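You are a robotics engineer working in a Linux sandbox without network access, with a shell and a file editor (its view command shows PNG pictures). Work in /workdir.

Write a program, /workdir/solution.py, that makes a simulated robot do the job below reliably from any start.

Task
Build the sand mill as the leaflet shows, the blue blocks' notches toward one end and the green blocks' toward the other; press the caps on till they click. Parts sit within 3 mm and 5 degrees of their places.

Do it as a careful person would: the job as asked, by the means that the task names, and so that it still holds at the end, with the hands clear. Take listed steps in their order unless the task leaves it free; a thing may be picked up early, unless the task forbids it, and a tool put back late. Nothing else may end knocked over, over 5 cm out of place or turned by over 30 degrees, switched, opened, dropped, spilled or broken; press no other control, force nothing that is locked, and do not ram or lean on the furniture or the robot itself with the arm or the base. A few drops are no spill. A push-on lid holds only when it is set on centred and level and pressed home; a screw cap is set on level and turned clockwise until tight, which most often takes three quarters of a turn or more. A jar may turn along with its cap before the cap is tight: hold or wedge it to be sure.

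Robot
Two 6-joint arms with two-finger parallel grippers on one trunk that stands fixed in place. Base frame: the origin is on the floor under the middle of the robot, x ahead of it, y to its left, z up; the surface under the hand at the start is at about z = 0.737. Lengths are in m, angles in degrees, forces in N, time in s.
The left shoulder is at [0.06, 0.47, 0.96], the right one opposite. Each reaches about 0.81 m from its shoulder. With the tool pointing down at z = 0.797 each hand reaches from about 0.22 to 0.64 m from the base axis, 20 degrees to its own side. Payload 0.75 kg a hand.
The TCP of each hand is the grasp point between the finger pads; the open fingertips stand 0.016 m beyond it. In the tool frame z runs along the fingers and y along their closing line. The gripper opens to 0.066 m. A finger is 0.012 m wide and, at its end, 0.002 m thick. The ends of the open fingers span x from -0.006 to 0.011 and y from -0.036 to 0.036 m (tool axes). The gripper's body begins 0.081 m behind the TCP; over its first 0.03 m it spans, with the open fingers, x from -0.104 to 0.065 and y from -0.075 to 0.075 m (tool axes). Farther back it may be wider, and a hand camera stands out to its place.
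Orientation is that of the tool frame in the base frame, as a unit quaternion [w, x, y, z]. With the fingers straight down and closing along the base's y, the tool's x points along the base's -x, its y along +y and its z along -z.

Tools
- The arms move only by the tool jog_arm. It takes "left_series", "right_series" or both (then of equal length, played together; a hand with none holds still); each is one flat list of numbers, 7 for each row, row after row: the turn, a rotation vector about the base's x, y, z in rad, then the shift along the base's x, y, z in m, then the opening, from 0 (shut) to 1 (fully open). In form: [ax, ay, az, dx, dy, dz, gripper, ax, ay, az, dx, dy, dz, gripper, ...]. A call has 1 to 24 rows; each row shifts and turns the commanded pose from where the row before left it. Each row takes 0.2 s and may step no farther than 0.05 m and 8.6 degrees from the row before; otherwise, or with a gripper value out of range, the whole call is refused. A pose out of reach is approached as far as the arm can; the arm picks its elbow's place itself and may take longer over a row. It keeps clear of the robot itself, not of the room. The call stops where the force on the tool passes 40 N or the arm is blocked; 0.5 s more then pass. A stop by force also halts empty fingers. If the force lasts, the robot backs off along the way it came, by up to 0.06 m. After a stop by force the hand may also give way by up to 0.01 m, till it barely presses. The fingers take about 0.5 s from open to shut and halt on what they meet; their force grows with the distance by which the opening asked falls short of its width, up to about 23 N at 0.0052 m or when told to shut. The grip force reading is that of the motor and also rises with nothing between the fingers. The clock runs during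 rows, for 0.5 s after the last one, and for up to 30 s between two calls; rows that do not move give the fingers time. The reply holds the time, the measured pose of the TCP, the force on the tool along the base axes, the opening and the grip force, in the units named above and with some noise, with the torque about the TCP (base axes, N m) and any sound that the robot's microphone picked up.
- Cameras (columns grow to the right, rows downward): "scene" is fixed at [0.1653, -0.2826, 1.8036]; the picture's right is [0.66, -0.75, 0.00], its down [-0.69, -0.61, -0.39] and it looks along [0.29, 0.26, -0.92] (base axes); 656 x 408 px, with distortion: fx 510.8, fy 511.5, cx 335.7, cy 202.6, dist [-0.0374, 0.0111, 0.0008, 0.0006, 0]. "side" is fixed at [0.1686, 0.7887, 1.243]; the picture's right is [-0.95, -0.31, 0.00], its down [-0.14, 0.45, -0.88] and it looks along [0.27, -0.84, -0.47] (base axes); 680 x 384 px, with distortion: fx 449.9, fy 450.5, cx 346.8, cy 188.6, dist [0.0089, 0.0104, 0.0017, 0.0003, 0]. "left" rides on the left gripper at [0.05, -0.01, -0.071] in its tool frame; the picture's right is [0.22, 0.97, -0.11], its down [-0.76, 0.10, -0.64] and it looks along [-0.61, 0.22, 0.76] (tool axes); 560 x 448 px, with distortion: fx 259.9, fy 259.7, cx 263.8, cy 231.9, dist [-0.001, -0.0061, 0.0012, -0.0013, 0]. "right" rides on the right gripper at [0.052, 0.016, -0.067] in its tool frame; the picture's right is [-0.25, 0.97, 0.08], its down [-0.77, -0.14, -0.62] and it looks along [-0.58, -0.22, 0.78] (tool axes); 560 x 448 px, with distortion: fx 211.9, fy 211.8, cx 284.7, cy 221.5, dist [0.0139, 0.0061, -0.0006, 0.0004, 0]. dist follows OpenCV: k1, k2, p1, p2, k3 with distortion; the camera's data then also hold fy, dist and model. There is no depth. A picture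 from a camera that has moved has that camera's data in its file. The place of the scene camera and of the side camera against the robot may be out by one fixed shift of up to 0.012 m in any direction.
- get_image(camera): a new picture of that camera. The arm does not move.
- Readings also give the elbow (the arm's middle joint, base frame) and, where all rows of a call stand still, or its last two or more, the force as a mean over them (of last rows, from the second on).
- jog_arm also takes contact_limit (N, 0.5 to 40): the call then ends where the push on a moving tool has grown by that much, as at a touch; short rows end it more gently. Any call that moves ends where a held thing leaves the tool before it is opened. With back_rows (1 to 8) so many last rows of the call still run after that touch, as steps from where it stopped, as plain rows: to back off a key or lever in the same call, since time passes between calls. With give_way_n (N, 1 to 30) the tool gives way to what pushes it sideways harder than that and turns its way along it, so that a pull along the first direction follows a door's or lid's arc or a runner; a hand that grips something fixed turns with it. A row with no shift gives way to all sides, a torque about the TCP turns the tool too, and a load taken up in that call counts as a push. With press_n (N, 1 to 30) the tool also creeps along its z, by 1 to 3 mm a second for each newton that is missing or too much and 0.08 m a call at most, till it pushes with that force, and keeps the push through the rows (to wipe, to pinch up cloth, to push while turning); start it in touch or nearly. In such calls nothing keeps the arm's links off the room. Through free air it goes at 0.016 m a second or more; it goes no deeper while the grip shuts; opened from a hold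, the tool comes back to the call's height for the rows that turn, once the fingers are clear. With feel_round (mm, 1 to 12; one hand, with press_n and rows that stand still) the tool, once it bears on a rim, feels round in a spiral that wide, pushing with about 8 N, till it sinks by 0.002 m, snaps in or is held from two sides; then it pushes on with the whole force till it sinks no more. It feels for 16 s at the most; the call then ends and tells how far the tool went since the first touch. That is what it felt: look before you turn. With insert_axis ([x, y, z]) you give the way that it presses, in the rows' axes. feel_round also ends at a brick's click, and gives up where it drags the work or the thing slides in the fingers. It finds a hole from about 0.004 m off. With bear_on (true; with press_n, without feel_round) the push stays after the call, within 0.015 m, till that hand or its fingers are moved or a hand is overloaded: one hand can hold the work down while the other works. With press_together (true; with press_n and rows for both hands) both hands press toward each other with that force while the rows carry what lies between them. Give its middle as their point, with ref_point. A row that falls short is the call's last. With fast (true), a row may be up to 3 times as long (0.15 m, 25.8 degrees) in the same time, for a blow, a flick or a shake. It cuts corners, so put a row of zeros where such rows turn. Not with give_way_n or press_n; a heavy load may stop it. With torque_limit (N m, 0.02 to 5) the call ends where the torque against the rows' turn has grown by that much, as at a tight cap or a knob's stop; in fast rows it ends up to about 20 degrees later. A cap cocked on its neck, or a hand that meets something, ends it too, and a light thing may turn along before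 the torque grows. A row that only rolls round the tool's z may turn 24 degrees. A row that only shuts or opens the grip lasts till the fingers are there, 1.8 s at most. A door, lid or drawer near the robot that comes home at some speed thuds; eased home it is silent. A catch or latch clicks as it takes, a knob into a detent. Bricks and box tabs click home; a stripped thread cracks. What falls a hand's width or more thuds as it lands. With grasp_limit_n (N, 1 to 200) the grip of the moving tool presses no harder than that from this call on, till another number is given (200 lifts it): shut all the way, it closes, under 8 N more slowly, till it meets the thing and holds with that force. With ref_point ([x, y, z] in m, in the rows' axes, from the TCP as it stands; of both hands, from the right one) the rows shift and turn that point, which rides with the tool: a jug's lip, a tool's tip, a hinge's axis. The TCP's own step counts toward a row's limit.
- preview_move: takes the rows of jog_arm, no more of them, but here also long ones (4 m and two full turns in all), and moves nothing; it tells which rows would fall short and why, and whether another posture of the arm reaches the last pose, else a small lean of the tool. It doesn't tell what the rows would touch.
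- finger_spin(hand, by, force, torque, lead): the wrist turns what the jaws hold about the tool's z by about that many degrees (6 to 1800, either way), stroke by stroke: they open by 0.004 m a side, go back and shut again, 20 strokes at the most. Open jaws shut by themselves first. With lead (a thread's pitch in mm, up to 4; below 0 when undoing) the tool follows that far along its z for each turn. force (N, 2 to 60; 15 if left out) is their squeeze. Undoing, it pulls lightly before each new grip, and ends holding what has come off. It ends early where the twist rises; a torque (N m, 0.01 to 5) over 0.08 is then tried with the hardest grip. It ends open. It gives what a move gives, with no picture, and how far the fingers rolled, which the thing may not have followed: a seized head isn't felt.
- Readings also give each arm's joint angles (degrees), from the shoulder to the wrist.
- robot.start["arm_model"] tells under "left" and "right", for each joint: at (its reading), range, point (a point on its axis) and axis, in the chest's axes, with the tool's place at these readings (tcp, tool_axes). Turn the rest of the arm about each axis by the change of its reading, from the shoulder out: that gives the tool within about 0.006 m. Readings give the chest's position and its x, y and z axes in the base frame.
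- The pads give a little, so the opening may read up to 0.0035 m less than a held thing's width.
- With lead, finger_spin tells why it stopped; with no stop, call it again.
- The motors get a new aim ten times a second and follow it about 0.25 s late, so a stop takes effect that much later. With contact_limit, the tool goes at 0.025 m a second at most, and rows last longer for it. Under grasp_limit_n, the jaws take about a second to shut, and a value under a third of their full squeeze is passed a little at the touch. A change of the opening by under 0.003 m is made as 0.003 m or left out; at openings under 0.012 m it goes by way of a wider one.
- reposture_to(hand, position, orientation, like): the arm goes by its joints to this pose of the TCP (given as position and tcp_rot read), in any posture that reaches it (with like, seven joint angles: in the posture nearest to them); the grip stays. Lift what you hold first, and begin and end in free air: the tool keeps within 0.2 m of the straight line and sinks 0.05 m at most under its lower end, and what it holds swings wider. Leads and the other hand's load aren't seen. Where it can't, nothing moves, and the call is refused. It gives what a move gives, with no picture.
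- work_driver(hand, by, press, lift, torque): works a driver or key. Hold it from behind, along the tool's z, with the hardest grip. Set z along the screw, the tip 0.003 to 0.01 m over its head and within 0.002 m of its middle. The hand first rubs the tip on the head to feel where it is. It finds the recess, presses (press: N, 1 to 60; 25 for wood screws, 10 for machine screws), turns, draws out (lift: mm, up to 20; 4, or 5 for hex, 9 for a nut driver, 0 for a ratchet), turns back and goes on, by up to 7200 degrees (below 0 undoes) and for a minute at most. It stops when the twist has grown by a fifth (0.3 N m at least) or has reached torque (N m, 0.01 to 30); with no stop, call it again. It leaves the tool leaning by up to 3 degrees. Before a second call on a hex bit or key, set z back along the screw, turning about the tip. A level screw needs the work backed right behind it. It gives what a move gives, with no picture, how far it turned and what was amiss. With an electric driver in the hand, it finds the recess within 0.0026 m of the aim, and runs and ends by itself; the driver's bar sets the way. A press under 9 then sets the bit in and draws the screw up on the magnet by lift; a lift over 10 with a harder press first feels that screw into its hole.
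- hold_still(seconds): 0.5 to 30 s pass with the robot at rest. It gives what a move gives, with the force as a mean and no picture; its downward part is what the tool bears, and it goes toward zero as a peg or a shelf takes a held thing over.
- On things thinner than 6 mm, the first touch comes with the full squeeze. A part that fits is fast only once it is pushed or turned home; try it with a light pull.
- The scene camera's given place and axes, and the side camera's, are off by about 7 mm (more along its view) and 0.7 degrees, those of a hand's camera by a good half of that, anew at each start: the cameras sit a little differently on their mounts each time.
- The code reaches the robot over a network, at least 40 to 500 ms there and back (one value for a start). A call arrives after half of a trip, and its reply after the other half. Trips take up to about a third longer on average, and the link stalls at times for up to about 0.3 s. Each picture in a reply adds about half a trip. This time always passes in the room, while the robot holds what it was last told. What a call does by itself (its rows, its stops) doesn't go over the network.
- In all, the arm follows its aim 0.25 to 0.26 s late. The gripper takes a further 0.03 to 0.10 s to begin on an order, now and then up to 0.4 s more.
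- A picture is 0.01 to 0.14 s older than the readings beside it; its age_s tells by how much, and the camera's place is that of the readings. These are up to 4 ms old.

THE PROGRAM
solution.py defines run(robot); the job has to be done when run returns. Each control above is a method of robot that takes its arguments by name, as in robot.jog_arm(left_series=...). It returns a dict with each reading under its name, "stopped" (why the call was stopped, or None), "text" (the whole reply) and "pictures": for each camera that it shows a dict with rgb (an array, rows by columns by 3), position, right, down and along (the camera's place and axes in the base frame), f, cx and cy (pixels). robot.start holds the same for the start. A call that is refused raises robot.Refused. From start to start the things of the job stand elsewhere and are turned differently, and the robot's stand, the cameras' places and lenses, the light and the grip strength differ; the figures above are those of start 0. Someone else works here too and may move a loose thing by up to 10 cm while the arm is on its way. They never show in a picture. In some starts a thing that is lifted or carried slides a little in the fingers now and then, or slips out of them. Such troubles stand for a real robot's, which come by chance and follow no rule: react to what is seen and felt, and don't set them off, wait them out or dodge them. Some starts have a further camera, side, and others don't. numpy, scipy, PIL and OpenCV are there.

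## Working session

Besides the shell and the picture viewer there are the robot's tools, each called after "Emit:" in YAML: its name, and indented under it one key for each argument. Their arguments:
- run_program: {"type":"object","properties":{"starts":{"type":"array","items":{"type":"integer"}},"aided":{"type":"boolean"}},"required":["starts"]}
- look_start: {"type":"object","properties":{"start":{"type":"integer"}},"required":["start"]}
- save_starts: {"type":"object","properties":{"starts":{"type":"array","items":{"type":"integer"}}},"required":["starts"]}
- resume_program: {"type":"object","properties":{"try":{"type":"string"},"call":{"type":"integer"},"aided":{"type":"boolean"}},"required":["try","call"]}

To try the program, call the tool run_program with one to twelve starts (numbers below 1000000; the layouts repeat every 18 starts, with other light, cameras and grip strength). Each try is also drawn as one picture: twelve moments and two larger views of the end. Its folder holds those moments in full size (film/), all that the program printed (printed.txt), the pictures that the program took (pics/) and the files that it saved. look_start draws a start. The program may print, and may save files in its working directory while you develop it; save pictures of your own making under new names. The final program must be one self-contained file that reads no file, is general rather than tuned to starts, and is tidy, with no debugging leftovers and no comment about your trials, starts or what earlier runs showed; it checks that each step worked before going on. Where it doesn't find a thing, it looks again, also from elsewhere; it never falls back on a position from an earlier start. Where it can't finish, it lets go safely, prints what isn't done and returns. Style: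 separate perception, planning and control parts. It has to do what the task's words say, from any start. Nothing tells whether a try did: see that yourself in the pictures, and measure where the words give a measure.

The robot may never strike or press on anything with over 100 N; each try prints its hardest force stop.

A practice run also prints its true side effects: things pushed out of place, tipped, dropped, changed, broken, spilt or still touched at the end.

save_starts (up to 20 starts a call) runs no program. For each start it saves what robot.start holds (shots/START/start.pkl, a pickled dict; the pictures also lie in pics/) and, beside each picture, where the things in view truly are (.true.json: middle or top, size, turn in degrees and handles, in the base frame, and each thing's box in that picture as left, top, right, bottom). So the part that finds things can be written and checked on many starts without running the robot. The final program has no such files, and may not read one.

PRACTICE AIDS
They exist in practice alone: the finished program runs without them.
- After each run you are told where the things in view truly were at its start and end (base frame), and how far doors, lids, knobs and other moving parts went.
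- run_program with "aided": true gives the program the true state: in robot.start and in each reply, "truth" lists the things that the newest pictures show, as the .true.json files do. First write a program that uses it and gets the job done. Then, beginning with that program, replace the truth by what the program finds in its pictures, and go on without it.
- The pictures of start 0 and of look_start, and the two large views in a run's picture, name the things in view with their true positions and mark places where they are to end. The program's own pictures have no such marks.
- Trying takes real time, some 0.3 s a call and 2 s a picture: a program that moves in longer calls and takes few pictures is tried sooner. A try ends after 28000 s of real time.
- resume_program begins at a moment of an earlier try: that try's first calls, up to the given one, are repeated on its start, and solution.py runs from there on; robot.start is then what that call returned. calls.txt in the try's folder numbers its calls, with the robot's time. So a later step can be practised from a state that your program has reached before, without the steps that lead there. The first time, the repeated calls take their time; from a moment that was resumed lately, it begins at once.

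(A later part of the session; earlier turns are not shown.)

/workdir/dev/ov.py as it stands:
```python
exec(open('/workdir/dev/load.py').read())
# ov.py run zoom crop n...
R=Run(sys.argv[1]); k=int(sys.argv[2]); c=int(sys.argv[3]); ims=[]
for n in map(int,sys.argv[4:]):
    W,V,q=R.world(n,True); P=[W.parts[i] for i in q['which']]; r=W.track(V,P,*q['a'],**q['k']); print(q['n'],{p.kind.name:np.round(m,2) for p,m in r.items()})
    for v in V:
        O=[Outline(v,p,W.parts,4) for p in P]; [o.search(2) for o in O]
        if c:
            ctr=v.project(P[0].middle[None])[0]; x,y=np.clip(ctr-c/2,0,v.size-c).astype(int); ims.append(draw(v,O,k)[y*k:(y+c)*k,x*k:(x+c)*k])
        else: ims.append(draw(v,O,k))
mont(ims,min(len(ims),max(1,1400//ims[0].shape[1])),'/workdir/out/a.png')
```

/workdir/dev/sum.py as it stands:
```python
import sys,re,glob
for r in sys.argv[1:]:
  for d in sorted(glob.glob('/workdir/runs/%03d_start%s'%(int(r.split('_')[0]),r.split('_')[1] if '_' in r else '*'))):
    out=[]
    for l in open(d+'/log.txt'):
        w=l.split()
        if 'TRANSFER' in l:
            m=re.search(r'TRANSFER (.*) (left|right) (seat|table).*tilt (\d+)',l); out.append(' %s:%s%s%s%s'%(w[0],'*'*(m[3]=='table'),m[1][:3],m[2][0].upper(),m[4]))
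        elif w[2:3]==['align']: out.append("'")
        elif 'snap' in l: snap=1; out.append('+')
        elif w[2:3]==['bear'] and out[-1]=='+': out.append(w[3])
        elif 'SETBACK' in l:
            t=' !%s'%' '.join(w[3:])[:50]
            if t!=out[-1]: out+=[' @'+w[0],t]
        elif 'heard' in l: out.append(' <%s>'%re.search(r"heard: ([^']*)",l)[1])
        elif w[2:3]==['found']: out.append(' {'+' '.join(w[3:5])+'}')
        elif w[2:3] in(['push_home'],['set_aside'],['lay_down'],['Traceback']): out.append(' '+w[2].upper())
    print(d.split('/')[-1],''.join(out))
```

Emit:
run_program:
  starts: [4,108,109,110,113,114,115,117]
  aided: true

```text
start 4: the program ran to its end; ended at 780 s after 543 calls; force stops 1, the hardest at 42 N; side effects: none; picture: runs/018_start4/film.png
truly, at the start (base frame, m): mill base middle [0.508, -0.058, 0.834], turned -52.0 degrees; blue side block middle [0.619, 0.274, 0.769], turned 157.0 degrees; blue side block middle [0.351, 0.128, 0.769], turned -86.0 degrees; green side block middle [0.458, 0.167, 0.781], turned 83.0 degrees; green side block middle [0.619, 0.174, 0.781], turned -88.0 degrees; red paddle wheel middle [0.452, -0.244, 0.793], turned 89.0 degrees; yellow paddle wheel middle [0.449, -0.333, 0.793], turned 89.0 degrees; mill bridge middle [0.628, -0.306, 0.762], turned 103.0 degrees; sand hopper middle [0.565, -0.479, 0.771], turned -30.0 degrees; post cap middle [0.481, 0.321, 0.754], turned -44.0 degrees; post cap middle [0.56, 0.343, 0.754], turned -119.0 degrees; post cap middle [0.763, 0.303, 0.754], turned -21.0 degrees; post cap middle [0.356, 0.415, 0.754], turned 117.0 degrees; wheel rest middle [0.45, -0.286, 0.772], turned -91.0 degrees
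truly, at the end (base frame, m): mill base middle [0.476, -0.047, 0.834], turned -41.0 degrees; blue side block middle [0.494, -0.027, 0.784], turned 129.0 degrees; blue side block middle [0.453, -0.072, 0.784], turned 139.0 degrees; green side block middle [0.458, 0.167, 0.781], turned 83.0 degrees; green side block middle [0.619, 0.174, 0.781], turned -88.0 degrees; red paddle wheel middle [0.462, -0.039, 0.809], turned 138.0 degrees; yellow paddle wheel middle [0.449, -0.333, 0.793], turned 88.0 degrees; mill bridge middle [0.628, -0.306, 0.762], turned 103.0 degrees; sand hopper middle [0.565, -0.479, 0.771], turned -30.0 degrees; post cap middle [0.481, 0.321, 0.754], turned -44.0 degrees; post cap middle [0.56, 0.343, 0.754], turned -119.0 degrees; post cap middle [0.763, 0.303, 0.754], turned -21.0 degrees; post cap middle [0.356, 0.415, 0.754], turned 117.0 degrees; wheel rest middle [0.45, -0.286, 0.772], turned -92.0 degrees
truly, parts that move: sand pail handle turns from 93 (shut) to -93 (open) degrees: 93 at the start, 93 to 93 on the way, 93 at the end
Setback: right arm: stopped in row 7 (right hand): the force on the tool passed its limit at 42 N (the readings are from after the stop); the commanded pose is now the measured one
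Setback: right arm: out of reach
Setback: right arm: out of reach
Setback: the right arm can't go straight there
Setback: the right arm can't go straight there
Setback: no way to fit the red wheel
Setback: no way to fit the red wheel
Setback: no way to fit the red wheel
Setback: no way to fit the red wheel
Setback: no way to fit the red wheel
Not fitted: red wheel, green block, green block, yellow wheel, bridge, cap, cap, cap, cap, hopper
cpu 109 pics 217 calls 543 setbacks 17

start 108: the program ran to its end; ended at 1332 s after 897 calls; force stops 0; side effects: none; picture: runs/018_start108/film.png
truly, at the start (base frame, m): mill base middle [0.377, -0.01, 0.833], turned -62.0 degrees; blue side block middle [0.289, 0.177, 0.763], turned -85.0 degrees; blue side block middle [0.431, 0.239, 0.763], turned 83.0 degrees; green side block middle [0.478, 0.324, 0.776], turned -95.0 degrees; green side block middle [0.634, 0.086, 0.776], turned -90.0 degrees; red paddle wheel middle [0.397, -0.208, 0.789], turned 86.0 degrees; yellow paddle wheel middle [0.39, -0.305, 0.789], turned 86.0 degrees; mill bridge middle [0.613, -0.37, 0.755], turned -53.0 degrees; sand hopper middle [0.511, -0.446, 0.765], turned 68.0 degrees; post cap middle [0.529, 0.256, 0.746], turned 139.0 degrees; post cap middle [0.4, 0.375, 0.746], turned -60.0 degrees; post cap middle [0.612, 0.226, 0.746], turned 66.0 degrees; post cap middle [0.343, 0.298, 0.746], turned -147.0 degrees; wheel rest middle [0.394, -0.253, 0.766], turned -94.0 degrees
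truly, at the end (base frame, m): mill base middle [0.359, -0.026, 0.833], turned -85.0 degrees; blue side block middle [0.396, -0.023, 0.779], turned 94.0 degrees; blue side block middle [0.323, -0.029, 0.779], turned 95.0 degrees; green side block middle [0.395, -0.023, 0.845], turned 95.0 degrees; green side block middle [0.324, -0.029, 0.845], turned 95.0 degrees; red paddle wheel middle [0.359, -0.009, 0.797], turned -85.0 degrees; yellow paddle wheel middle [0.362, -0.043, 0.876], turned -85.0 degrees; mill bridge middle [0.36, -0.025, 0.903], turned -85.0 degrees; sand hopper middle [0.361, -0.026, 0.941], turned 95.0 degrees; post cap middle [0.327, -0.076, 0.931], turned 24.0 degrees; post cap middle [0.392, 0.024, 0.931], turned 132.0 degrees; post cap middle [0.319, 0.017, 0.931], turned 11.0 degrees; post cap middle [0.4, -0.069, 0.931], turned 81.0 degrees; wheel rest middle [0.394, -0.254, 0.766], turned -94.0 degrees
truly, parts that move: sand pail handle turns from 93 (shut) to -93 (open) degrees: 93 at the start, 93 to 93 on the way, 93 at the end
Setback: the red wheel doesn't sit right
Setback: the hopper doesn't sit right
Setback: the hopper doesn't sit right
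Setback: the hopper doesn't sit right
Setback: the hopper doesn't sit right
Setback: the hopper doesn't sit right
The sand mill is built.
cpu 141 pics 380 calls 897 setbacks 6

start 109: the program ran to its end; ended at 2251 s after 1351 calls; force stops 6, the hardest at 55 N; side effects: none; picture: runs/018_start109/film.png
truly, at the start (base frame, m): mill base middle [0.486, -0.051, 0.835], turned -20.0 degrees; blue side block middle [0.27, 0.145, 0.77], turned -77.0 degrees; blue side block middle [0.463, 0.111, 0.77], turned -127.0 degrees; green side block middle [0.343, 0.162, 0.782], turned 119.0 degrees; green side block middle [0.597, 0.239, 0.782], turned 166.0 degrees; red paddle wheel middle [0.289, -0.307, 0.794], turned 88.0 degrees; yellow paddle wheel middle [0.286, -0.395, 0.794], turned 88.0 degrees; mill bridge middle [0.456, -0.336, 0.763], turned 135.0 degrees; sand hopper middle [0.386, -0.466, 0.772], turned 102.0 degrees; post cap middle [0.285, 0.002, 0.755], turned 178.0 degrees; post cap middle [0.398, 0.389, 0.755], turned 0.0 degrees; post cap middle [0.568, 0.139, 0.755], turned -127.0 degrees; post cap middle [0.313, 0.288, 0.755], turned 69.0 degrees; wheel rest middle [0.287, -0.349, 0.773], turned -92.0 degrees
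truly, at the end (base frame, m): mill base middle [0.367, -0.009, 0.835], turned -43.0 degrees; blue side block middle [0.392, -0.011, 0.785], turned 128.0 degrees; blue side block middle [0.572, -0.223, 0.77], turned -20.0 degrees; green side block middle [0.334, 0.171, 0.782], turned 116.0 degrees; green side block middle [0.597, 0.239, 0.782], turned 167.0 degrees; red paddle wheel middle [0.289, -0.307, 0.794], turned 88.0 degrees; yellow paddle wheel middle [0.286, -0.395, 0.794], turned 88.0 degrees; mill bridge middle [0.456, -0.336, 0.763], turned 135.0 degrees; sand hopper middle [0.386, -0.466, 0.772], turned 102.0 degrees; post cap middle [0.263, -0.004, 0.755], turned 162.0 degrees; post cap middle [0.398, 0.389, 0.755], turned 0.0 degrees; post cap middle [0.568, 0.139, 0.755], turned -127.0 degrees; post cap middle [0.276, 0.371, 0.755], turned 68.0 degrees; wheel rest middle [0.287, -0.349, 0.773], turned -92.0 degrees
truly, parts that move: sand pail handle turns from 93 (shut) to -93 (open) degrees: 93 at the start, 93 to 93 on the way, 93 at the end
Setback: left arm: stopped in row 8 (left hand): the force on the tool passed its limit at 55 N (the readings are from after the stop); the commanded pose is now the measured one
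Setback: left arm: stopped in row 7 (left hand): the force on the tool passed its limit at 43 N (the readings are from after the stop); the commanded pose is now the measured one
Setback: left arm: stopped in row 8 (left hand): the force on the tool passed its limit at 41 N (the readings are from after the stop); the commanded pose is now the measured one
Setback: left arm: stopped in row 7 (left hand): the force on the tool passed its limit at 51 N (the readings are from after the stop); the commanded pose is now the measured one
Setback: left arm: stopped in row 8 (left hand): the force on the tool passed its limit at 49 N (the readings are from after the stop); the commanded pose is now the measured one
Setback: the blue block doesn't go on
Setback: the blue block doesn't go on
Setback: the blue block isn't where it was
Setback: the blue block has slid too far in the fingers
Setback: left arm: stopped in row 22 (left hand): the force on the tool passed its limit at 40 N (the readings are from after the stop); the commanded pose is now the measured one
Setback: the fingers didn't shut on the blue block
Setback: the fingers didn't shut on the blue block
Setback: left arm: the part slipped out of the fingers
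Setback: left arm: the part slipped out of the fingers
Setback: the left arm can't go straight there
Setback: left arm: out of reach
Setback: the blue block doesn't go on
Not fitted: blue block, red wheel, green block, green block, yellow wheel, bridge, cap, cap, cap, cap, hopper
cpu 256 pics 546 calls 1351 setbacks 18

start 110: the program ran to its end; ended at 1865 s after 1380 calls; force stops 0; side effects: none; picture: runs/018_start110/film.png
truly, at the start (base frame, m): mill base middle [0.504, -0.17, 0.838], turned -11.0 degrees; blue side block middle [0.254, 0.028, 0.772], turned -88.0 degrees; blue side block middle [0.467, 0.001, 0.772], turned 173.0 degrees; green side block middle [0.548, 0.114, 0.785], turned -144.0 degrees; green side block middle [0.428, 0.146, 0.785], turned 3.0 degrees; red paddle wheel middle [0.329, -0.296, 0.797], turned 90.0 degrees; yellow paddle wheel middle [0.329, -0.386, 0.797], turned 90.0 degrees; mill bridge middle [0.519, -0.359, 0.765], turned -136.0 degrees; sand hopper middle [0.562, -0.5, 0.774], turned 132.0 degrees; post cap middle [0.462, 0.362, 0.757], turned -2.0 degrees; post cap middle [0.443, 0.221, 0.757], turned 24.0 degrees; post cap middle [0.306, 0.289, 0.757], turned 5.0 degrees; post cap middle [0.261, 0.131, 0.757], turned -125.0 degrees; wheel rest middle [0.329, -0.338, 0.775], turned -90.0 degrees
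truly, at the end (base frame, m): mill base middle [0.322, -0.112, 0.838], turned -40.0 degrees; blue side block middle [0.301, -0.138, 0.787], turned 140.0 degrees; blue side block middle [0.343, -0.086, 0.787], turned 140.0 degrees; green side block middle [0.344, -0.086, 0.849], turned 140.0 degrees; green side block middle [0.301, -0.138, 0.849], turned 140.0 degrees; red paddle wheel middle [0.311, -0.102, 0.804], turned -40.0 degrees; yellow paddle wheel middle [0.334, -0.121, 0.878], turned 140.0 degrees; mill bridge middle [0.334, -0.127, 0.934], turned 140.0 degrees; sand hopper middle [0.562, -0.5, 0.774], turned 132.0 degrees; post cap middle [0.462, 0.362, 0.757], turned -2.0 degrees; post cap middle [0.443, 0.221, 0.757], turned 24.0 degrees; post cap middle [0.306, 0.289, 0.757], turned 5.0 degrees; post cap middle [0.261, 0.131, 0.757], turned -125.0 degrees; wheel rest middle [0.329, -0.336, 0.775], turned -91.0 degrees
Setback: right arm: the part slipped out of the fingers
Setback: the bridge doesn't sit right
Setback: the bridge doesn't sit right
Setback: right arm: the part slipped out of the fingers
Setback: the bridge doesn't sit right
Setback: the bridge doesn't go on
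Setback: the bridge doesn't go on
Setback: the bridge has been moved
Setback: the bridge isn't where it was
Setback: right arm: the part slipped out of the fingers
Setback: the bridge isn't where it was
Not fitted: bridge, cap, cap, cap, cap, hopper
cpu 208 pics 570 calls 1380 setbacks 15

start 113: the program ran to its end; ended at 1289 s after 751 calls; force stops 0; side effects: none; picture: runs/018_start113/film.png
truly, at the start (base frame, m): mill base middle [0.409, -0.168, 0.835], turned -110.0 degrees; blue side block middle [0.497, 0.06, 0.765], turned -56.0 degrees; blue side block middle [0.367, 0.078, 0.765], turned 104.0 degrees; green side block middle [0.315, 0.059, 0.778], turned -90.0 degrees; green side block middle [0.643, 0.128, 0.778], turned 69.0 degrees; red paddle wheel middle [0.326, -0.398, 0.791], turned 74.0 degrees; yellow paddle wheel middle [0.298, -0.491, 0.791], turned 74.0 degrees; mill bridge middle [0.554, -0.266, 0.756], turned -97.0 degrees; sand hopper middle [0.54, -0.469, 0.767], turned 156.0 degrees; post cap middle [0.369, 0.307, 0.748], turned 103.0 degrees; post cap middle [0.425, 0.226, 0.748], turned -77.0 degrees; post cap middle [0.323, 0.237, 0.748], turned 35.0 degrees; post cap middle [0.611, -0.128, 0.748], turned 46.0 degrees; wheel rest middle [0.313, -0.442, 0.768], turned -106.0 degrees
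truly, at the end (base frame, m): mill base middle [0.332, -0.001, 0.835], turned -96.0 degrees; blue side block middle [0.369, -0.005, 0.781], turned 84.0 degrees; blue side block middle [0.296, 0.003, 0.781], turned 84.0 degrees; green side block middle [0.369, -0.006, 0.847], turned 84.0 degrees; green side block middle [0.296, 0.003, 0.847], turned 84.0 degrees; red paddle wheel middle [0.336, 0.015, 0.799], turned -96.0 degrees; yellow paddle wheel middle [0.332, -0.018, 0.878], turned -97.0 degrees; mill bridge middle [0.333, -0.001, 0.904], turned 84.0 degrees; sand hopper middle [0.333, -0.001, 0.943], turned -96.0 degrees; post cap middle [0.374, 0.041, 0.932], turned -144.0 degrees; post cap middle [0.291, -0.043, 0.932], turned 138.0 degrees; post cap middle [0.363, -0.051, 0.932], turned -120.0 degrees; post cap middle [0.301, 0.049, 0.932], turned 124.0 degrees; wheel rest middle [0.312, -0.442, 0.768], turned -106.0 degrees
truly, parts that move: sand pail handle turns from 93 (shut) to -93 (open) degrees: 93 at the start, 93 to 93 on the way, 93 at the end
Setback: the base isn't where it was
Setback: the bridge doesn't sit right
Setback: the hopper doesn't sit right
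Setback: the hopper doesn't sit right
Setback: the hopper doesn't sit right
The sand mill is built.
cpu 127 pics 322 calls 751 setbacks 5

start 114: the program ran to its end; ended at 1296 s after 721 calls; force stops 0; side effects: none; picture: runs/018_start114/film.png
truly, at the start (base frame, m): mill base middle [0.507, -0.17, 0.836], turned -5.0 degrees; blue side block middle [0.311, -0.053, 0.764], turned 86.0 degrees; blue side block middle [0.528, -0.01, 0.764], turned 108.0 degrees; green side block middle [0.387, 0.09, 0.777], turned -100.0 degrees; green side block middle [0.525, 0.181, 0.777], turned 112.0 degrees; red paddle wheel middle [0.321, -0.251, 0.791], turned 90.0 degrees; yellow paddle wheel middle [0.321, -0.35, 0.791], turned 90.0 degrees; mill bridge middle [0.508, -0.338, 0.756], turned -179.0 degrees; sand hopper middle [0.521, -0.461, 0.766], turned -169.0 degrees; post cap middle [0.422, 0.344, 0.746], turned 138.0 degrees; post cap middle [0.55, 0.322, 0.746], turned -163.0 degrees; post cap middle [0.494, 0.323, 0.746], turned -30.0 degrees; post cap middle [0.328, 0.394, 0.746], turned -9.0 degrees; wheel rest middle [0.321, -0.298, 0.767], turned -90.0 degrees
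truly, at the end (base frame, m): mill base middle [0.341, -0.021, 0.836], turned -90.0 degrees; blue side block middle [0.304, -0.021, 0.78], turned -90.0 degrees; blue side block middle [0.378, -0.021, 0.78], turned -90.0 degrees; green side block middle [0.304, -0.021, 0.848], turned -90.0 degrees; green side block middle [0.378, -0.021, 0.848], turned -90.0 degrees; red paddle wheel middle [0.342, -0.037, 0.799], turned -90.0 degrees; yellow paddle wheel middle [0.342, -0.005, 0.88], turned -90.0 degrees; mill bridge middle [0.341, -0.021, 0.907], turned 90.0 degrees; sand hopper middle [0.341, -0.02, 0.946], turned 90.0 degrees; post cap middle [0.304, -0.069, 0.935], turned -47.0 degrees; post cap middle [0.379, 0.026, 0.935], turned -13.0 degrees; post cap middle [0.304, 0.026, 0.935], turned -63.0 degrees; post cap middle [0.379, -0.069, 0.935], turned 133.0 degrees; wheel rest middle [0.25, -0.271, 0.767], turned -47.0 degrees
truly, parts that move: sand pail handle turns from 93 (shut) to -93 (open) degrees: 93 at the start, 93 to 93 on the way, 93 at the end
Setback: the base isn't where it was
Setback: the base isn't where it was
The sand mill is built.
cpu 113 pics 304 calls 721 setbacks 2

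start 115: the program ran to its end; ended at 1042 s after 563 calls; force stops 0; side effects: none; picture: runs/018_start115/film.png
truly, at the start (base frame, m): mill base middle [0.426, -0.114, 0.828], turned -86.0 degrees; blue side block middle [0.314, 0.074, 0.761], turned -78.0 degrees; blue side block middle [0.564, 0.107, 0.761], turned 177.0 degrees; green side block middle [0.417, 0.372, 0.774], turned 62.0 degrees; green side block middle [0.582, -0.134, 0.774], turned 49.0 degrees; red paddle wheel middle [0.329, -0.279, 0.786], turned 92.0 degrees; yellow paddle wheel middle [0.332, -0.371, 0.786], turned 92.0 degrees; mill bridge middle [0.606, -0.317, 0.753], turned 107.0 degrees; sand hopper middle [0.415, -0.485, 0.763], turned 12.0 degrees; post cap middle [0.369, 0.138, 0.745], turned -69.0 degrees; post cap middle [0.529, -0.016, 0.745], turned -100.0 degrees; post cap middle [0.529, 0.228, 0.745], turned 89.0 degrees; post cap middle [0.486, 0.182, 0.745], turned 101.0 degrees; wheel rest middle [0.331, -0.322, 0.764], turned -88.0 degrees
truly, at the end (base frame, m): mill base middle [0.341, -0.038, 0.828], turned -88.0 degrees; blue side block middle [0.307, -0.04, 0.777], turned 92.0 degrees; blue side block middle [0.376, -0.037, 0.777], turned 92.0 degrees; green side block middle [0.376, -0.037, 0.839], turned 92.0 degrees; green side block middle [0.307, -0.039, 0.839], turned 92.0 degrees; red paddle wheel middle [0.34, -0.022, 0.794], turned -88.0 degrees; yellow paddle wheel middle [0.343, -0.054, 0.869], turned 92.0 degrees; mill bridge middle [0.342, -0.038, 0.894], turned 92.0 degrees; sand hopper middle [0.341, -0.039, 0.93], turned -88.0 degrees; post cap middle [0.377, -0.081, 0.92], turned -51.0 degrees; post cap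 middle [0.305, 0.005, 0.92], turned -66.0 degrees; post cap middle [0.374, 0.008, 0.92], turned 92.0 degrees; post cap middle [0.308, -0.083, 0.92], turned 23.0 degrees; wheel rest middle [0.331, -0.322, 0.764], turned -88.0 degrees
truly, parts that move: sand pail handle turns from 93 (shut) to -93 (open) degrees: 93 at the start, 93 to 93 on the way, 93 at the end
The sand mill is built.
cpu 71 pics 249 calls 563 setbacks 0

start 117: the program ran to its end; ended at 1422 s after 978 calls; force stops 0; side effects: none; picture: runs/018_start117/film.png
truly, at the start (base frame, m): mill base middle [0.293, -0.219, 0.85], turned 170.0 degrees; blue side block middle [0.514, -0.06, 0.776], turned -85.0 degrees; blue side block middle [0.405, 0.11, 0.776], turned 48.0 degrees; green side block middle [0.454, -0.068, 0.789], turned 94.0 degrees; green side block middle [0.278, 0.136, 0.789], turned 96.0 degrees; red paddle wheel middle [0.314, -0.42, 0.803], turned 89.0 degrees; yellow paddle wheel middle [0.312, -0.521, 0.803], turned 89.0 degrees; mill bridge middle [0.469, -0.491, 0.767], turned 165.0 degrees; sand hopper middle [0.506, -0.65, 0.778], turned 169.0 degrees; post cap middle [0.462, 0.052, 0.758], turned -61.0 degrees; post cap middle [0.486, 0.21, 0.758], turned 97.0 degrees; post cap middle [0.53, 0.121, 0.758], turned 98.0 degrees; post cap middle [0.383, 0.295, 0.758], turned -146.0 degrees; wheel rest middle [0.313, -0.468, 0.779], turned -91.0 degrees; leaflet middle [0.687, -0.228, 0.891], turned -98.0 degrees
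truly, at the end (base frame, m): mill base middle [0.279, -0.081, 0.85], turned 93.0 degrees; blue side block middle [0.241, -0.083, 0.793], turned -87.0 degrees; blue side block middle [0.317, -0.08, 0.793], turned -87.0 degrees; green side block middle [0.241, -0.083, 0.861], turned -87.0 degrees; green side block middle [0.316, -0.08, 0.861], turned -87.0 degrees; red paddle wheel middle [0.281, -0.098, 0.812], turned 93.0 degrees; yellow paddle wheel middle [0.278, -0.065, 0.894], turned -88.0 degrees; mill bridge middle [0.278, -0.082, 0.922], turned -87.0 degrees; sand hopper middle [0.279, -0.082, 0.962], turned -87.0 degrees; post cap middle [0.238, -0.034, 0.951], turned -108.0 degrees; post cap middle [0.319, -0.128, 0.951], turned -14.0 degrees; post cap middle [0.243, -0.132, 0.951], turned 4.0 degrees; post cap middle [0.314, -0.031, 0.951], turned -88.0 degrees; wheel rest middle [0.313, -0.468, 0.779], turned -91.0 degrees
truly, parts that move: sand pail handle turns from 93 (shut) to -93 (open) degrees: 93 at the start, 93 to 93 on the way, 93 at the end
Setback: the base isn't where it was
Setback: the base isn't where it was
Setback: the base isn't where it was
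Setback: the base isn't where it was
Setback: the base isn't where it was
Setback: the base isn't where it was
Setback: the green block isn't where it was
Setback: right arm: the part slipped out of the fingers
Setback: the bridge doesn't sit right
Setback: the bridge doesn't sit right
The sand mill is built.
cpu 145 pics 410 calls 978 setbacks 10
```

```bash
cd /workdir && python3 dev/sum.py 18; sed -n 1,200p runs/018_start4/log.txt | cut -c1-210 | awk 'NR<=175' | tail -n 130
```

```text
018_start108  52:*basL60 68:*basL60 85:*bluL0 102:bluL56'' 158:*bluL15 175:bluL56'''' 254:redR4' @304 !the red wheel doesn't sit right {True None} 320:greL30'' 400:*greL40 417:greL29' 457:yelR3' 489:briR15' 519:capL29'+12 573:capL29'+18 610:capL14'+12 645:capL14'+18 684:hopR14' @711 !the hopper doesn't sit right {True None} 727:hopR14' @752 !the hopper doesn't sit right {True None} 769:hopR14' @795 !the hopper doesn't sit right {True None} 811:hopR14' @836 !the hopper doesn't sit right {True None} 854:hopL30' @881 !the hopper doesn't sit right {True None}
018_start109  52:*basR44 67:*basR45 81:bluL29 @85 !left arm: stopped in row 8 (left hand): the force  {True 0} 100:bluL29 @103 !left arm: stopped in row 7 (left hand): the force  {True 0} 118:bluL29 @121 !left arm: stopped in row 8 (left hand): the force  {True 0} 136:bluL29 @139 !left arm: stopped in row 7 (left hand): the force  {True 0} 154:bluL29 @157 !left arm: stopped in row 8 (left hand): the force  {True 0} 172:bluL39'''''''''' @351 !the blue block doesn't go on SET_ASIDE 363:bluL40'''''''''' @709 !the blue block doesn't go on SET_ASIDE 721:bluR40'''' {True 2} 829:*bluL0 @833 !the blue block isn't where it was {True 2} 850:*bluL0 @861 !the blue block has slid too far in the fingers SET_ASIDE @861 !no place for the blue block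 LAY_DOWN {True None} 881:*bluL0 901:*bluL45 @902 !left arm: stopped in row 22 (left hand): the force {True 2} 916:*bluL58 @935 !the fingers didn't shut on the blue block {True 2} 950:*bluL45 @970 !the fingers didn't shut on the blue block {True 2} {True 2} 996:*bluL0 @1007 !left arm: the part slipped out of the fingers {True 2} 1023:*bluL20 1044:*bluL70 1075:bluL29 @1087 !left arm: the part slipped out of the fingers {True 2} 1103:*bluL70 @1105 !the left arm can't go straight there @1109 !left arm: out of reach {True 2} 1119:*bluL70 1158:*bluL0 1179:bluR56'''''''''' @1338 !the blue block doesn't go on SET_ASIDE
018_start110  52:*basR45 67:bluR30 @76 !right arm: the part slipped out of the fingers {True 0} 91:bluL40' 131:*bluL0 148:bluL48' 185:redR4' 246:greL30' 284:*greL0 304:greR30' 359:yelR12' 421:briR0'' @498 !the bridge doesn't sit right {True None} 515:briR14' @547 !the bridge doesn't sit right {True None} 564:briR15 @574 !right arm: the part slipped out of the fingers {True None} 590:briR0'' @679 !the bridge doesn't sit right {True None} 697:briR15'''''''''' @919 !the bridge doesn't go on SET_ASIDE @921 !no place for the bridge LAY_DOWN {True None} 941:briR0'''''''''' @1118 !the bridge doesn't go on SET_ASIDE @1120 !no place for the bridge LAY_DOWN {True None} 1138:briR0 @1140 !the bridge has been moved {True None} 1156:briR0' @1210 !the bridge isn't where it was SET_ASIDE @1216 !the bridge isn't seen in the fingers LAY_DOWN @1217 !right arm: the part slipped out of the fingers {True 0} 1233:briR0'''' @1342 !right arm: the part slipped out of the fingers {True None} 1373:*briR44 @1376 !the bridge isn't where it was
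018_start113  52:*bluL0 70:*greL0 86:*basR45 @91 !the base isn't where it was {True 0} 107:*basR45 121:*bluL15 139:bluL55' 181:*bluL15 199:bluL56' 240:redR10' 273:greL15' 314:greL25' 348:yelR3' 384:briR0' @414 !the bridge doesn't sit right {True None} 431:capL30''+12 486:capL14'+12 516:capL0''+12 564:capR29'+18 612:hopR15' @641 !the hopper doesn't sit right {True None} 659:hopL14' @685 !the hopper doesn't sit right {True None} 709:hopL14' @733 !the hopper doesn't sit right {True None}
018_start114  52:*bluL14 70:*greL0 88:*basR44 @102 !the base isn't where it was {True 0} 120:*basR45 @133 !the base isn't where it was {True 0} 149:*basL60 {True 0} {True 0} 188:*bluL0 {True 0} 216:bluL48'' 266:*bluL14 286:bluL48' 327:redR3' 360:greL15'' 405:greL15' 445:yelR18' 489:briR0' 520:capL0'+18 552:capL0''+18 597:capL15''+12 652:capL29'+12 684:hopR15'
018_start115  52:*bluL0 68:*basR45 85:bluL55' 127:bluL30' 174:redR4' 206:greL29' 241:greR30' 290:yelR5' 322:briR14' 353:capL50'''+12 422:capL15'+12 457:capL0''+18 498:capR30'+12 530:hopR0'
018_start117  53:*basR45 @68 !the base isn't where it was {True 0} 84:*basR60 @96 !the base isn't where it was {True 0} 112:*basR45 @125 !the base isn't where it was {True 0} 141:*basR45 @153 !the base isn't where it was {True 0} 169:*basR45 @181 !the base isn't where it was {True 0} 196:*basR60 211:*basR45 @224 !the base isn't where it was {True 0} 239:*basR60 255:bluR48' 291:*bluL0 312:bluL55' 351:redR4' 388:greR0'' @457 !the green block isn't where it was SET_ASIDE 469:greR0''' 523:greL29' 561:yelR19' 594:briR0 @603 !right arm: the part slipped out of the fingers {True 0} 620:briR0' @665 !the bridge doesn't sit right {True None} 684:briR15' @742 !the bridge doesn't sit right {True None} 759:briR15' 803:capL14'+12 840:capL15'+12 870:capL30'+12 902:capL40'+6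 941:hopR0'
018_start4  53:*basL45 71:bluL30'' 142:*bluL0 159:bluL29' 203:redR9' @239 !right arm: stopped in row 7 (right hand): the forc SET_ASIDE @249 !the red wheel isn't where it was {True 1} 264:redR9 @283 !right arm: out of reach SET_ASIDE @283 !the right arm can't go straight there LAY_DOWN @283 !the right arm can't go straight there <thud> {True None} 298:redR9 @319 !right arm: out of reach SET_ASIDE @319 !the right arm can't go straight there LAY_DOWN @319 !the right arm can't go straight there <thud> {True None} 335:redR10 @346 !the right arm can't go straight there SET_ASIDE @355 !the red wheel isn't where it was {True 1} 372:redR7'''' @517 !the right arm can't go straight there SET_ASIDE @517 !the right arm can't go straight there LAY_DOWN {True None} @535 !no way to fit the red wheel
 109 182 see lr blu 90/92 d[0. -0.1 0. 0. -0.1 -0.1] e[1.5 6.5 -0.9]0.6 bas 9/51 d[1.4 1.2 -0.6] e[-10. 11.9 -1.5]-12.6 slack[-0. -0.1 0.3]
 115 188 settle 6 [0.3 -0.4 0.5 -2.3 0.5 0.6]
 117 188 see lr blu 91/90 d[0. 0.1 -0. 0. -0. 0.1] e[1.4 6. -0.5]0.9 bas 8/53 d[0.8 0.7 -0.3] e[-9.3 11.6 -1.6]-11.8 slack[-0. -0.2 0.5]
 123 195 settle 6 [0.5 -0.8 0.6 -0.5 -0.6 0.5]
 125 195 see lr blu 93/88 d[0. 0. 0. -0. -0. 0.1] e[1.4 6.3 -0.5]0.6 bas 10/52 d[0.6 0.6 -0.1] e[-8.7 11.5 -1.5]-11.2 slack[0.1 -0.2 0.5]
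 126 197 glide z964 miss [0.2 0.2 -0. -0.2 0.1 -4.4] F [10.8 -10.6 1.6]
 128 197 see lr blu 93/92 d[-0. 0.1 0. 0.1 -0. -0.1] e[1.1 6.6 -0.8]0.8 bas 18/50 d[1.3 1. -0.8] e[-7.7 10.8 -1.5]-9.9 slack[-0.1 -0.2 0.2]
 129 198 glide z944 miss [0.3 -0.1 -0.2 0.7 0.4 1.2] F [2. -2.5 4. ]
 130 200 glide z924 miss [0.2 -0.1 -0.1 0.8 0.1 2.7] F [2.6 -3.1 2.4]
 131 201 glide z904 miss [0. -0. -0.1 0.3 -0.3 2.2] F [1.7 0.3 2.6]
 132 203 glide z884 miss [0. 0.1 -0.1 -0.1 -0.3 -0.9] F [2.2 -1.8 2.8]
 133 204 glide z864 miss [-0.1 -0. 0. 0.1 -0.1 1.7] F [0. -0.2 2.2]
 134 205 glide z844 miss [0.3 0.1 0. 0.8 -0.2 -1.1] F [0.9 -1.6 4.6]
 135 207 glide z824 miss [-0.1 -0.1 0.2 0.8 -0.1 0.2] F [-0.9 -0.8 2.9]
 136 208 glide z810 miss [0.1 0.1 0.3 0.9 0. -0.6] F [1.5 -1.4 3.4]
 136 208 release
 137 209 grip 32.5 -> 32.0
 140 211 see lr blu 82/87 d[-0.1 0. 0.4] e[0.7 7. -1.5]0.8 bas 30/55 d[0.8 0.5 0.3] e[-8.1 10.1 -1.5]-10.1 slack[0.2 -0. -0.5]
 142 211 TRANSFER blue block left table cost 10.3 from [350.1 133.5] to [370. 180.] spot [0. 0. 36.] tilt 0 lean 0
 142 211 seize
 145 220 see l blu 97 d[0.2 0.1 -0.1] e[-0.9 5.4 -1. ]1.2 slack[-0. 0. -0.6]
 146 222 glide z787 miss [-0.2 -0.1 -0. -0.7 -0.7 -1.3] F [1.9 -1.8 3.9]
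 147 222 see l blu 96 d[-0.2 0.1 0.1] e[-0.8 5.5 -1. ]1.0 slack[-0. 0. -0.4]
 147 222 settle 0 [-0.1 -0.1 -0.3 -0.6 -0.7 -1.5]
 148 223 grip 0.0 -> 17.5
 149 225 glide z824 miss [0.1 0.2 -0. -0.7 0.6 -0.6] F [0.9 0.3 -5.8]
 149 225 put_down
 150 225 see l blu 95 d[0.5 0. 0.1 -0.1 -0.5 -0.1] e[-1.6 4.7 -1.2]1.2 slack[-0. 0. -0.3]
 150 225 carry_over
 152 227 see l blu 95 d[0.2 0.1 -0. 0.1 -0.2 -0. ] e[-2.2 5.5 -0.7]0.5 slack[0. 0. 0.]
 153 228 glide z797 miss [-0.3 -0. -0.2 1.5 -1.1 0.6] F [0.4 -2.1 3. ]
 154 230 glide z787 miss [-0.2 -0.1 -0. 0.5 -0.4 -2.4] F [-7.4 6.5 11.3]
 154 230 release
 155 231 grip 32.5 -> 32.6
 157 233 see l blu 97 d[0.1 -0.3 0.1] e[-1.3 5.1 -1. ]1.1 slack[0. -0. -0.3]
 159 233 TRANSFER blue block left seat cost 4.3 from [369.7 180.1] to [383.4 -61.4] spot [48. 0. 44.] tilt 29 lean 0
 159 233 seize
 162 242 see l blu 96 d[-0. -0.6 0.5] e[-1.9 5.6 -1. ]1.1 slack[0.1 -0. 0.2]
 163 244 glide z795 miss [0.1 -0.2 -0. 1. 0.6 0.3] F [0.5 -2. 3. ]
 164 244 see l blu 95 d[-0.1 0.1 -0.4] e[-1.8 5.2 -1. ]1.0 slack[0. 0. -0.2]
 164 244 settle 0 [-0. -0.1 -0.1 1.1 0.1 0.7]
 165 246 grip 0.0 -> 17.9
 166 248 glide z828 miss [0.3 0.2 -0.1 0.4 -0.5 -0.1] F [1.3 -0.6 -6.5]
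 166 248 insert
 167 248 see l blu 76 d[0.8 0.1 -0.1 -0.4 -0.8 0.5] e[-2.3 5.4 -1.3]0.9 slack[0. 0. -0.2]
 167 248 carry_over
 172 263 see lr blu 94/92 d[0.1 -0. -0. 0. -0.1 -0.1] e[0.9 6. -0.9]0.6 slack[0.3 0.2 0.1]
 174 263 see lr blu 92/94 d[-0.2 0. -0. 0. 0.2 0. ] e[0.5 6.1 -0.9]0.5 bas 79/67 d[9.5 7.8 -4. ] e[-0.3 6.1 -1.5]-0.6 slack[-0. 0.3 0.1]
 175 265 glide z975 miss [-0.4 -0.2 0.1 1.4 -0.8 1.8] F [-6.4 10.3 -1.5]
 175 265 align
 176 266 settle 1 [-0.2 0.1 -0. 0.6 -0. 1.7]
 178 266 see lr blu 93/92 d[0.2 -0.1 0.1 -0.1 -0.2 -0. ] e[1.6 5.6 0.3]0.3 bas 90/86 d[0.9 1.3 0.2] e[0.9 6.3 -1.6]0.3 slack[0.3 -0.5 1. ]
 184 272 settle 6 [-0. 0.2 0. -0.9 0.1 0.2]
 186 272 see lr blu 91/92 d[0.1 -0.1 0. -0. -0.1 -0.1] e[1.2 5.9 -0. ]0.3 bas 91/87 d[0. 0. 0.1] e[0.9 6.4 -1.6]0.3 slack[0.4 -0.7 1.1]
 187 274 glide z963 miss [-0.4 -0.2 0.2 0. 0.8 2.1] F [-0.8 0.7 3.4]
 189 274 see lr blu 96/94 d[-0. 0. -0. 0. 0. -0.] e[2. 5.7 0.6]0.1 bas 94/82 d[-0.1 0.1 -0.2] e[1. 6.2 -1.6]0.2 slack[0.4 -0.6 1. ]
 190 276 glide z943 miss [-0.2 -0.1 0.1 0.7 0.4 -0.2] F [0.4 -1.1 2.3]
 191 278 glide z923 miss [-0.1 0. 0.2 0.3 0.1 0.7] F [0. -2.2 2.7]
 192 279 glide z903 miss [-0.2 -0. 0.3 0.2 0.3 1.1] F [-0.1 -1.5 2.9]
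 193 280 glide z883 miss [-0.2 -0.1 0.1 0.2 0.3 -0.1] F [-0.4 -1.8 2.4]
 194 282 glide z863 miss [-0.1 -0. -0. 0.1 -0. -0.8] F [1.1 0. 2.8]
 195 283 glide z843 miss [-0.1 -0.2 -0.3 0.1 0.5 0.2] F [1.1 -1.3 2.7]
 196 285 glide z823 miss [0.1 -0.1 -0.2 0.7 0.5 -0.6] F [1.9 -2.3 2.4]
 197 286 glide z808 miss [0.2 -0.1 -0.2 0.7 0.5 -1.7] F [0.3 -2.3 4.8]
 197 286 release
 198 287 grip 32.5 -> 32.0
 201 289 see lr blu 83/76 d[-0.2 -0.4 0.6] e[1.5 6.1 -1.1]0.1 bas 91/86 d[0.1 0.4 -0.9] e[1.4 5.3 -1.5]1.3 slack[-0. -0.3 0.6]
 203 289 TRANSFER red wheel right seat cost 5.2 from [454.6 -237.5] to [419.5 -45.1] spot [0. 0. 31.] tilt 9 lean 0
 203 289 seize
 206 299 see r red 81 d[0. -0.1 0.3] e[2.5 6.8 -0.9] slack[0. -0. -0.8]
 207 301 glide z831 miss [0.1 0. -0.1 1.5 1.5 0.1] F [-0.4 1. 3.5]
 208 301 see r red 81 d[0. 0.1 -0.1] e[2.6 6.7 -1. ] slack[-0. -0. -0.2]
 210 303 settle 2 [0.1 0.3 0. 0.4 0.9 1.6]
 211 305 grip 0.0 -> 32.2
 212 307 glide z894 miss [0. -0.3 -0.3 -0.5 -0.5 -0.1] F [1. 1.3 -4.3]
 212 307 insert
 213 307 see r red 79 d[-0.5 0.3 -0. -0.4 0.2 -0.6] e[3.3 6.6 -1.2] slack[-0. -0. -0.1]
 213 307 carry_over
 217 316 see rl red 79/80 d[-0.2 0.3 -0.1 -0. 0. 0.2] e[1.2 6.1 -0.2] slack[0.1 -0.1 -0.2]
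 219 316 see rl red 78/87 d[0.4 -0.7 -0. -0.2 -0.2 -0. ] e[1.2 6.6 -0.2] bas 85/88 d[-0.2 -1. 0.9] e[0.4 6.2 -1.5]1.1 slack[0.3 0.2 -0.3]
 220 321 glide z851 miss [-1.7 1.4 -0.2 -2.8 -4.4 -28.2] F [-3.3 -4.7 23.1]
 220 321 align
 226 333 settle 6 [-2. 1.7 -0.1 -6.9 -7.2 -28. ]
 228 333 see rl red 71/60 d[0.4 0.3 0.4 0.4 -0.1 -0.7] e[1.5 5.4 -0.5] bas 81/84 d[-0.1 0.8 0.5] e[1.2 6.7 -1.5]1.0 slack[-0.1 0.2 0. ]
 234 345 settle 6 [-1.9 1.2 -0. -7.3 -7.7 -24. ]
 236 345 see rl red 70/73 d[0.9 -0.2 -0.3 -0.4 -0.2 -5.1] e[1.2 5. -0.5] bas 79/82 d[0.1 0.2 1. ] e[1.4 7.6 -1.5]1.0 slack[-0.1 -0.3 0. ]
 239 352 ## ['stopped in row 7 (right hand): the force on the tool passed its limit at 42 N (the readings are from after the stop); the commanded pose is now the measured one']
 239 352 !!SETBACK right arm: stopped in row 7 (right hand): the force on the tool passed its limit at 42 N (the readings are from after the stop); the commanded pose is now the measured one
 239 352 back_out
 239 352 set_aside
 240 355 glide z974 miss [1.5 -0.5 -0.4 -2.2 -0.5 18.7] F [-12. -12.9 -3.8]
 241 360 put_down
 242 360 see r red 73 d[-0.8 0.3 -0.4 -0.9 0.3 -6. ] e[0.8 5.8 -0.5] slack[-0. -0.2 0. ]
 242 360 carry_over
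 244 365 see r red 68 d[-0.1 0.3 0.1 0. -0.1 0.1] e[1.3 9.6 -0.1] slack[0. 0. 0.]
 245 367 glide z810 miss [1.1 -0.2 1. 1.7 3. 7. ] F [-10.8 -6.1 9.9]
 246 368 glide z800 miss [0.6 0.5 1. -0.7 1.8 -2.7] F [-11.4 -7.2 15.1]
 246 368 release
 247 369 grip 47.3 -> 47.3
 249 371 see r red 10 d[-0.5 0.1 0.4] e[-20.9 -22.6 -1.1] slack[-0. -0. -0.1]
 249 371 !!SETBACK the red wheel isn't where it was
 249 371 release
 250 373 grip 47.3 -> 47.3
 253 374 FIND red wheel
 264 399 found True 1 [634.3 -66.3 780.9] e[3.3 10.7 -1.1] TRUE [([0.631, -0.077, 0.782], 58.0, 40)]
 264 399 TRANSFER red wheel right seat cost 6.1 from [634.3 -66.3] to [419.6 -42.7] spot [0. 0. 31.] tilt 9 lean 0
 264 399 seize
 266 408 see r red 76 d[-0.2 -1.5 -0.4] e[1.7 10.3 -1. ] slack[0.1 0. -0.6]
 267 409 glide z809 miss [1.6 -0.5 1.5 2. 6.3 15.9] F [-12.5 -7.4 4.1]
 268 409 see r red 50 d[0.2 0.2 0.1] e[1.9 10.4 -1.1] slack[0.1 0. -0.8]
 272 415 settle 4 [2.1 -0.5 1.6 -2.3 4.3 3.8]
 273 416 grip 0.0 -> 32.8
 274 418 glide z871 miss [0.7 0.4 0.4 -3.3 1.4 -5.3] F [0.6 0.9 -5.7]
 274 418 insert
 275 418 see r red 53 d[-1. -0.4 -0.9 -4. 0.4 3.9] e[3. 9.9 -1.9] slack[0.1 0. -0.6]
 275 418 carry_over
 280 432 see rl red 58/81 d[-1.2 0.1 -0.6 0.3 0.9 -0.4] e[2. 5.8 -0.4] slack[-0.1 -0.3 0.2]
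 282 432 see rl red 59/83 d[-0.5 -0.4 -0.3 0.1 0.4 -0.5] e[1.9 6. 0.2] bas 84/76 d[-0.7 0. 1. ] e[0.3 6.6 -1.6]0.3 slack[-0.4 -0.3 0.3]
 283 434 ## ['right hand out of reach, approached as far as the arm can: row 1 (row 1: the arm is stretched; short by 0.012 m and 1.0 degrees)']
 283 434 !!SETBACK right arm: out of reach
 283 434 back_out
 283 434 set_aside
 283 434 !!SETBACK the right arm can't go straight there
 283 434 lay_down
 283 434 !!SETBACK the right arm can't go straight there
 283 434 release
 284 435 ## ['heard: thud']
 284 435 grip 47.3 -> 47.7
 286 435 FIND red wheel
 298 462 found True None  [412.8 -25.6 806.7] e[0.8 7.4 -5.3] TRUE [([0.412, -0.033, 0.812], -73.0, 89)]
```

```bash
cd /workdir && export OMP_NUM_THREADS=1 OPENBLAS_NUM_THREADS=1; sed -n 1,45p runs/018_start4/log.txt | cut -c1-190; python3 dev/ov.py 18_4 1 0 68 85 228
```

```text
  18 32 grip 22.0 -> 22.4
  20 34 grip 44.0 -> 44.5
  22 36 grip 66.0 -> 66.0
  41 72 grip 22.0 -> 22.2
  43 74 grip 44.0 -> 44.2
  45 76 grip 66.0 -> 66.0
  51 87 survey 14 scale 0.925 ['scene', 'side']
  53 87 TRANSFER base left table cost 6.4 from [509.4 -50.9] to [395. -50.] spot [46. -36. 45.] tilt 45 lean 0
  53 87 seize
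  55 123 see l bas 97 d[-0.1 -0.3 0.9] e[1.1 8. -1.5]1.0 slack[0. -0.1 0.4]
  56 125 glide z832 miss [-0.1 -0.1 -0.3 -1.4 0.4 -2.1] F [-8. 5.9 4.5]
  57 125 see l bas 93 d[0.1 0.2 -0.2] e[1.3 7.8 -1.5]1.1 slack[-0. -0. 0.7]
  58 127 glide z795 miss [0.1 0.3 -0.4 1.2 0. -3.1] F [-5.9 4.4 5.3]
  59 127 see l bas 67 d[0.1 -0. -0.5] e[1.3 7.3 -1.6]1.1 slack[0. 0. 1.1]
  61 129 settle 2 [-0.2 0.2 -0.7 -0.8 -0.8 -0.5]
  62 131 grip 0.0 -> 8.5
  66 136 see lss bas 15/23/22 d[8. 6. -5.7] e[-14.7 13.9 -1.5]-19.0 slack[0.3 -0.3 0.4]
  66 136 release
  67 138 grip 23.2 -> 23.5
  69 140 see l bas 43 d[0.5 -0. 0. ] e[-14.7 13.9 -1.5]-18.6 slack[0.2 -0.2 -0.1]
  71 140 TRANSFER blue block left seat cost 7.6 from [615.9 282.8] to [441.6 -49.1] spot [48. 0. 44.] tilt 30 lean 0
  71 140 seize
  74 148 see l blu 96 d[-0.2 -0.1 -0. ] e[-3.2 8.8 -1. ]1.1 slack[0. 0. 0.]
  75 150 glide z795 miss [0.2 -0.3 -0.1 1.6 1.1 -0.9] F [-8.4 1.6 2.8]
  76 150 see l blu 96 d[0.1 -0.2 -0. ] e[-3.3 8.8 -1. ]1.1 slack[0. 0. 0.3]
  77 151 settle 1 [-0.1 0.1 0.1 0.1 0.2 -0.7]
  78 153 grip 0.0 -> 17.9
  79 154 glide z830 miss [-0.3 -0.5 0.3 1.9 -0.5 2.3] F [0.9 0.3 -7.4]
  79 154 insert
  80 154 see l blu 96 d[0.1 0. -0.2 -0.2 -0.1 0.1] e[-2.6 8.5 -0.9]0.8 slack[0. 0. 0.2]
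  80 154 carry_over
  85 167 see lr blu 87/93 d[-0. 0.1 0. 0.1 0. -0.1] e[1. 6.1 0. ]0.4 slack[-0.2 0.2 -0.2]
  87 167 see lr blu 87/93 d[-0.1 -0.1 -0. -0.1 0.1 0. ] e[1. 6.1 -0.2]0.4 bas 14/44 d[0.7 0.2 -0.5] e[-14.4 13.4 -1.5]-17.9 slack[-0.2 0.2 -0.3]
  88 169 glide z976 miss [0.1 -0.1 0.1 -0.9 1.8 -1. ] F [12.4 -14.5 1.1]
  88 169 align
  90 171 settle 2 [-0.5 -0.2 0.1 -0.3 -0.5 0.3]
  92 171 see lr blu 89/90 d[-0.1 -0.1 0. -0. 0.1 -0.1] e[1.3 6.7 -0.9]1.1 bas 12/46 d[0.7 0.9 0.3] e[-13.5 13.6 -1.5]-17.2 slack[-0.2 -0.1 -0.1]
  93 173 glide z965 miss [0.6 0.5 -0. -0.6 1.3 -7.7] F [10.4 -9.7 3.8]
  95 173 see lr blu 86/92 d[-0. 0.2 -0. 0.2 0. 0. ] e[0.8 6. -1.3]1.0 bas 10/41 d[0.9 0.7 -0.4] e[-12.9 13.3 -1.5]-16.2 slack[-0. -0.1 -0. ]
  97 173 see lr blu 89/90 d[0.1 -0. 0. -0. -0.1 -0. ] e[0.8 6. -1.1]1.0 bas 12/47 d[0.9 0.8 -0.4] e[-12.1 12.9 -1.5]-15.3 slack[0. -0.1 0.2]
  98 175 glide z976 miss [-0.1 -0.2 0.2 0.2 -0.6 2. ] F [12.9 -13. 0.2]
  98 175 align
  99 176 settle 1 [0.1 -0.3 -0.1 0.3 0.3 0.7]
 101 176 see lr blu 90/89 d[0. 0. -0. -0. -0. 0.1] e[0.8 6.3 -0.7]0.7 bas 11/49 d[1.3 0.9 -0.3] e[-11.2 12.6 -1.5]-14.0 slack[0. -0.2 0.2]
 107 182 settle 6 [-0. -0.6 0.3 0.4 -0.1 0.2]
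66 {'base': array([0.14, 0.24, 0.21])}
85 {'blue block': array([0.88, 0.95])}
228 {'red wheel': array([0.73, 0.6 ]), 'base': array([0.82, 0.84])}
```

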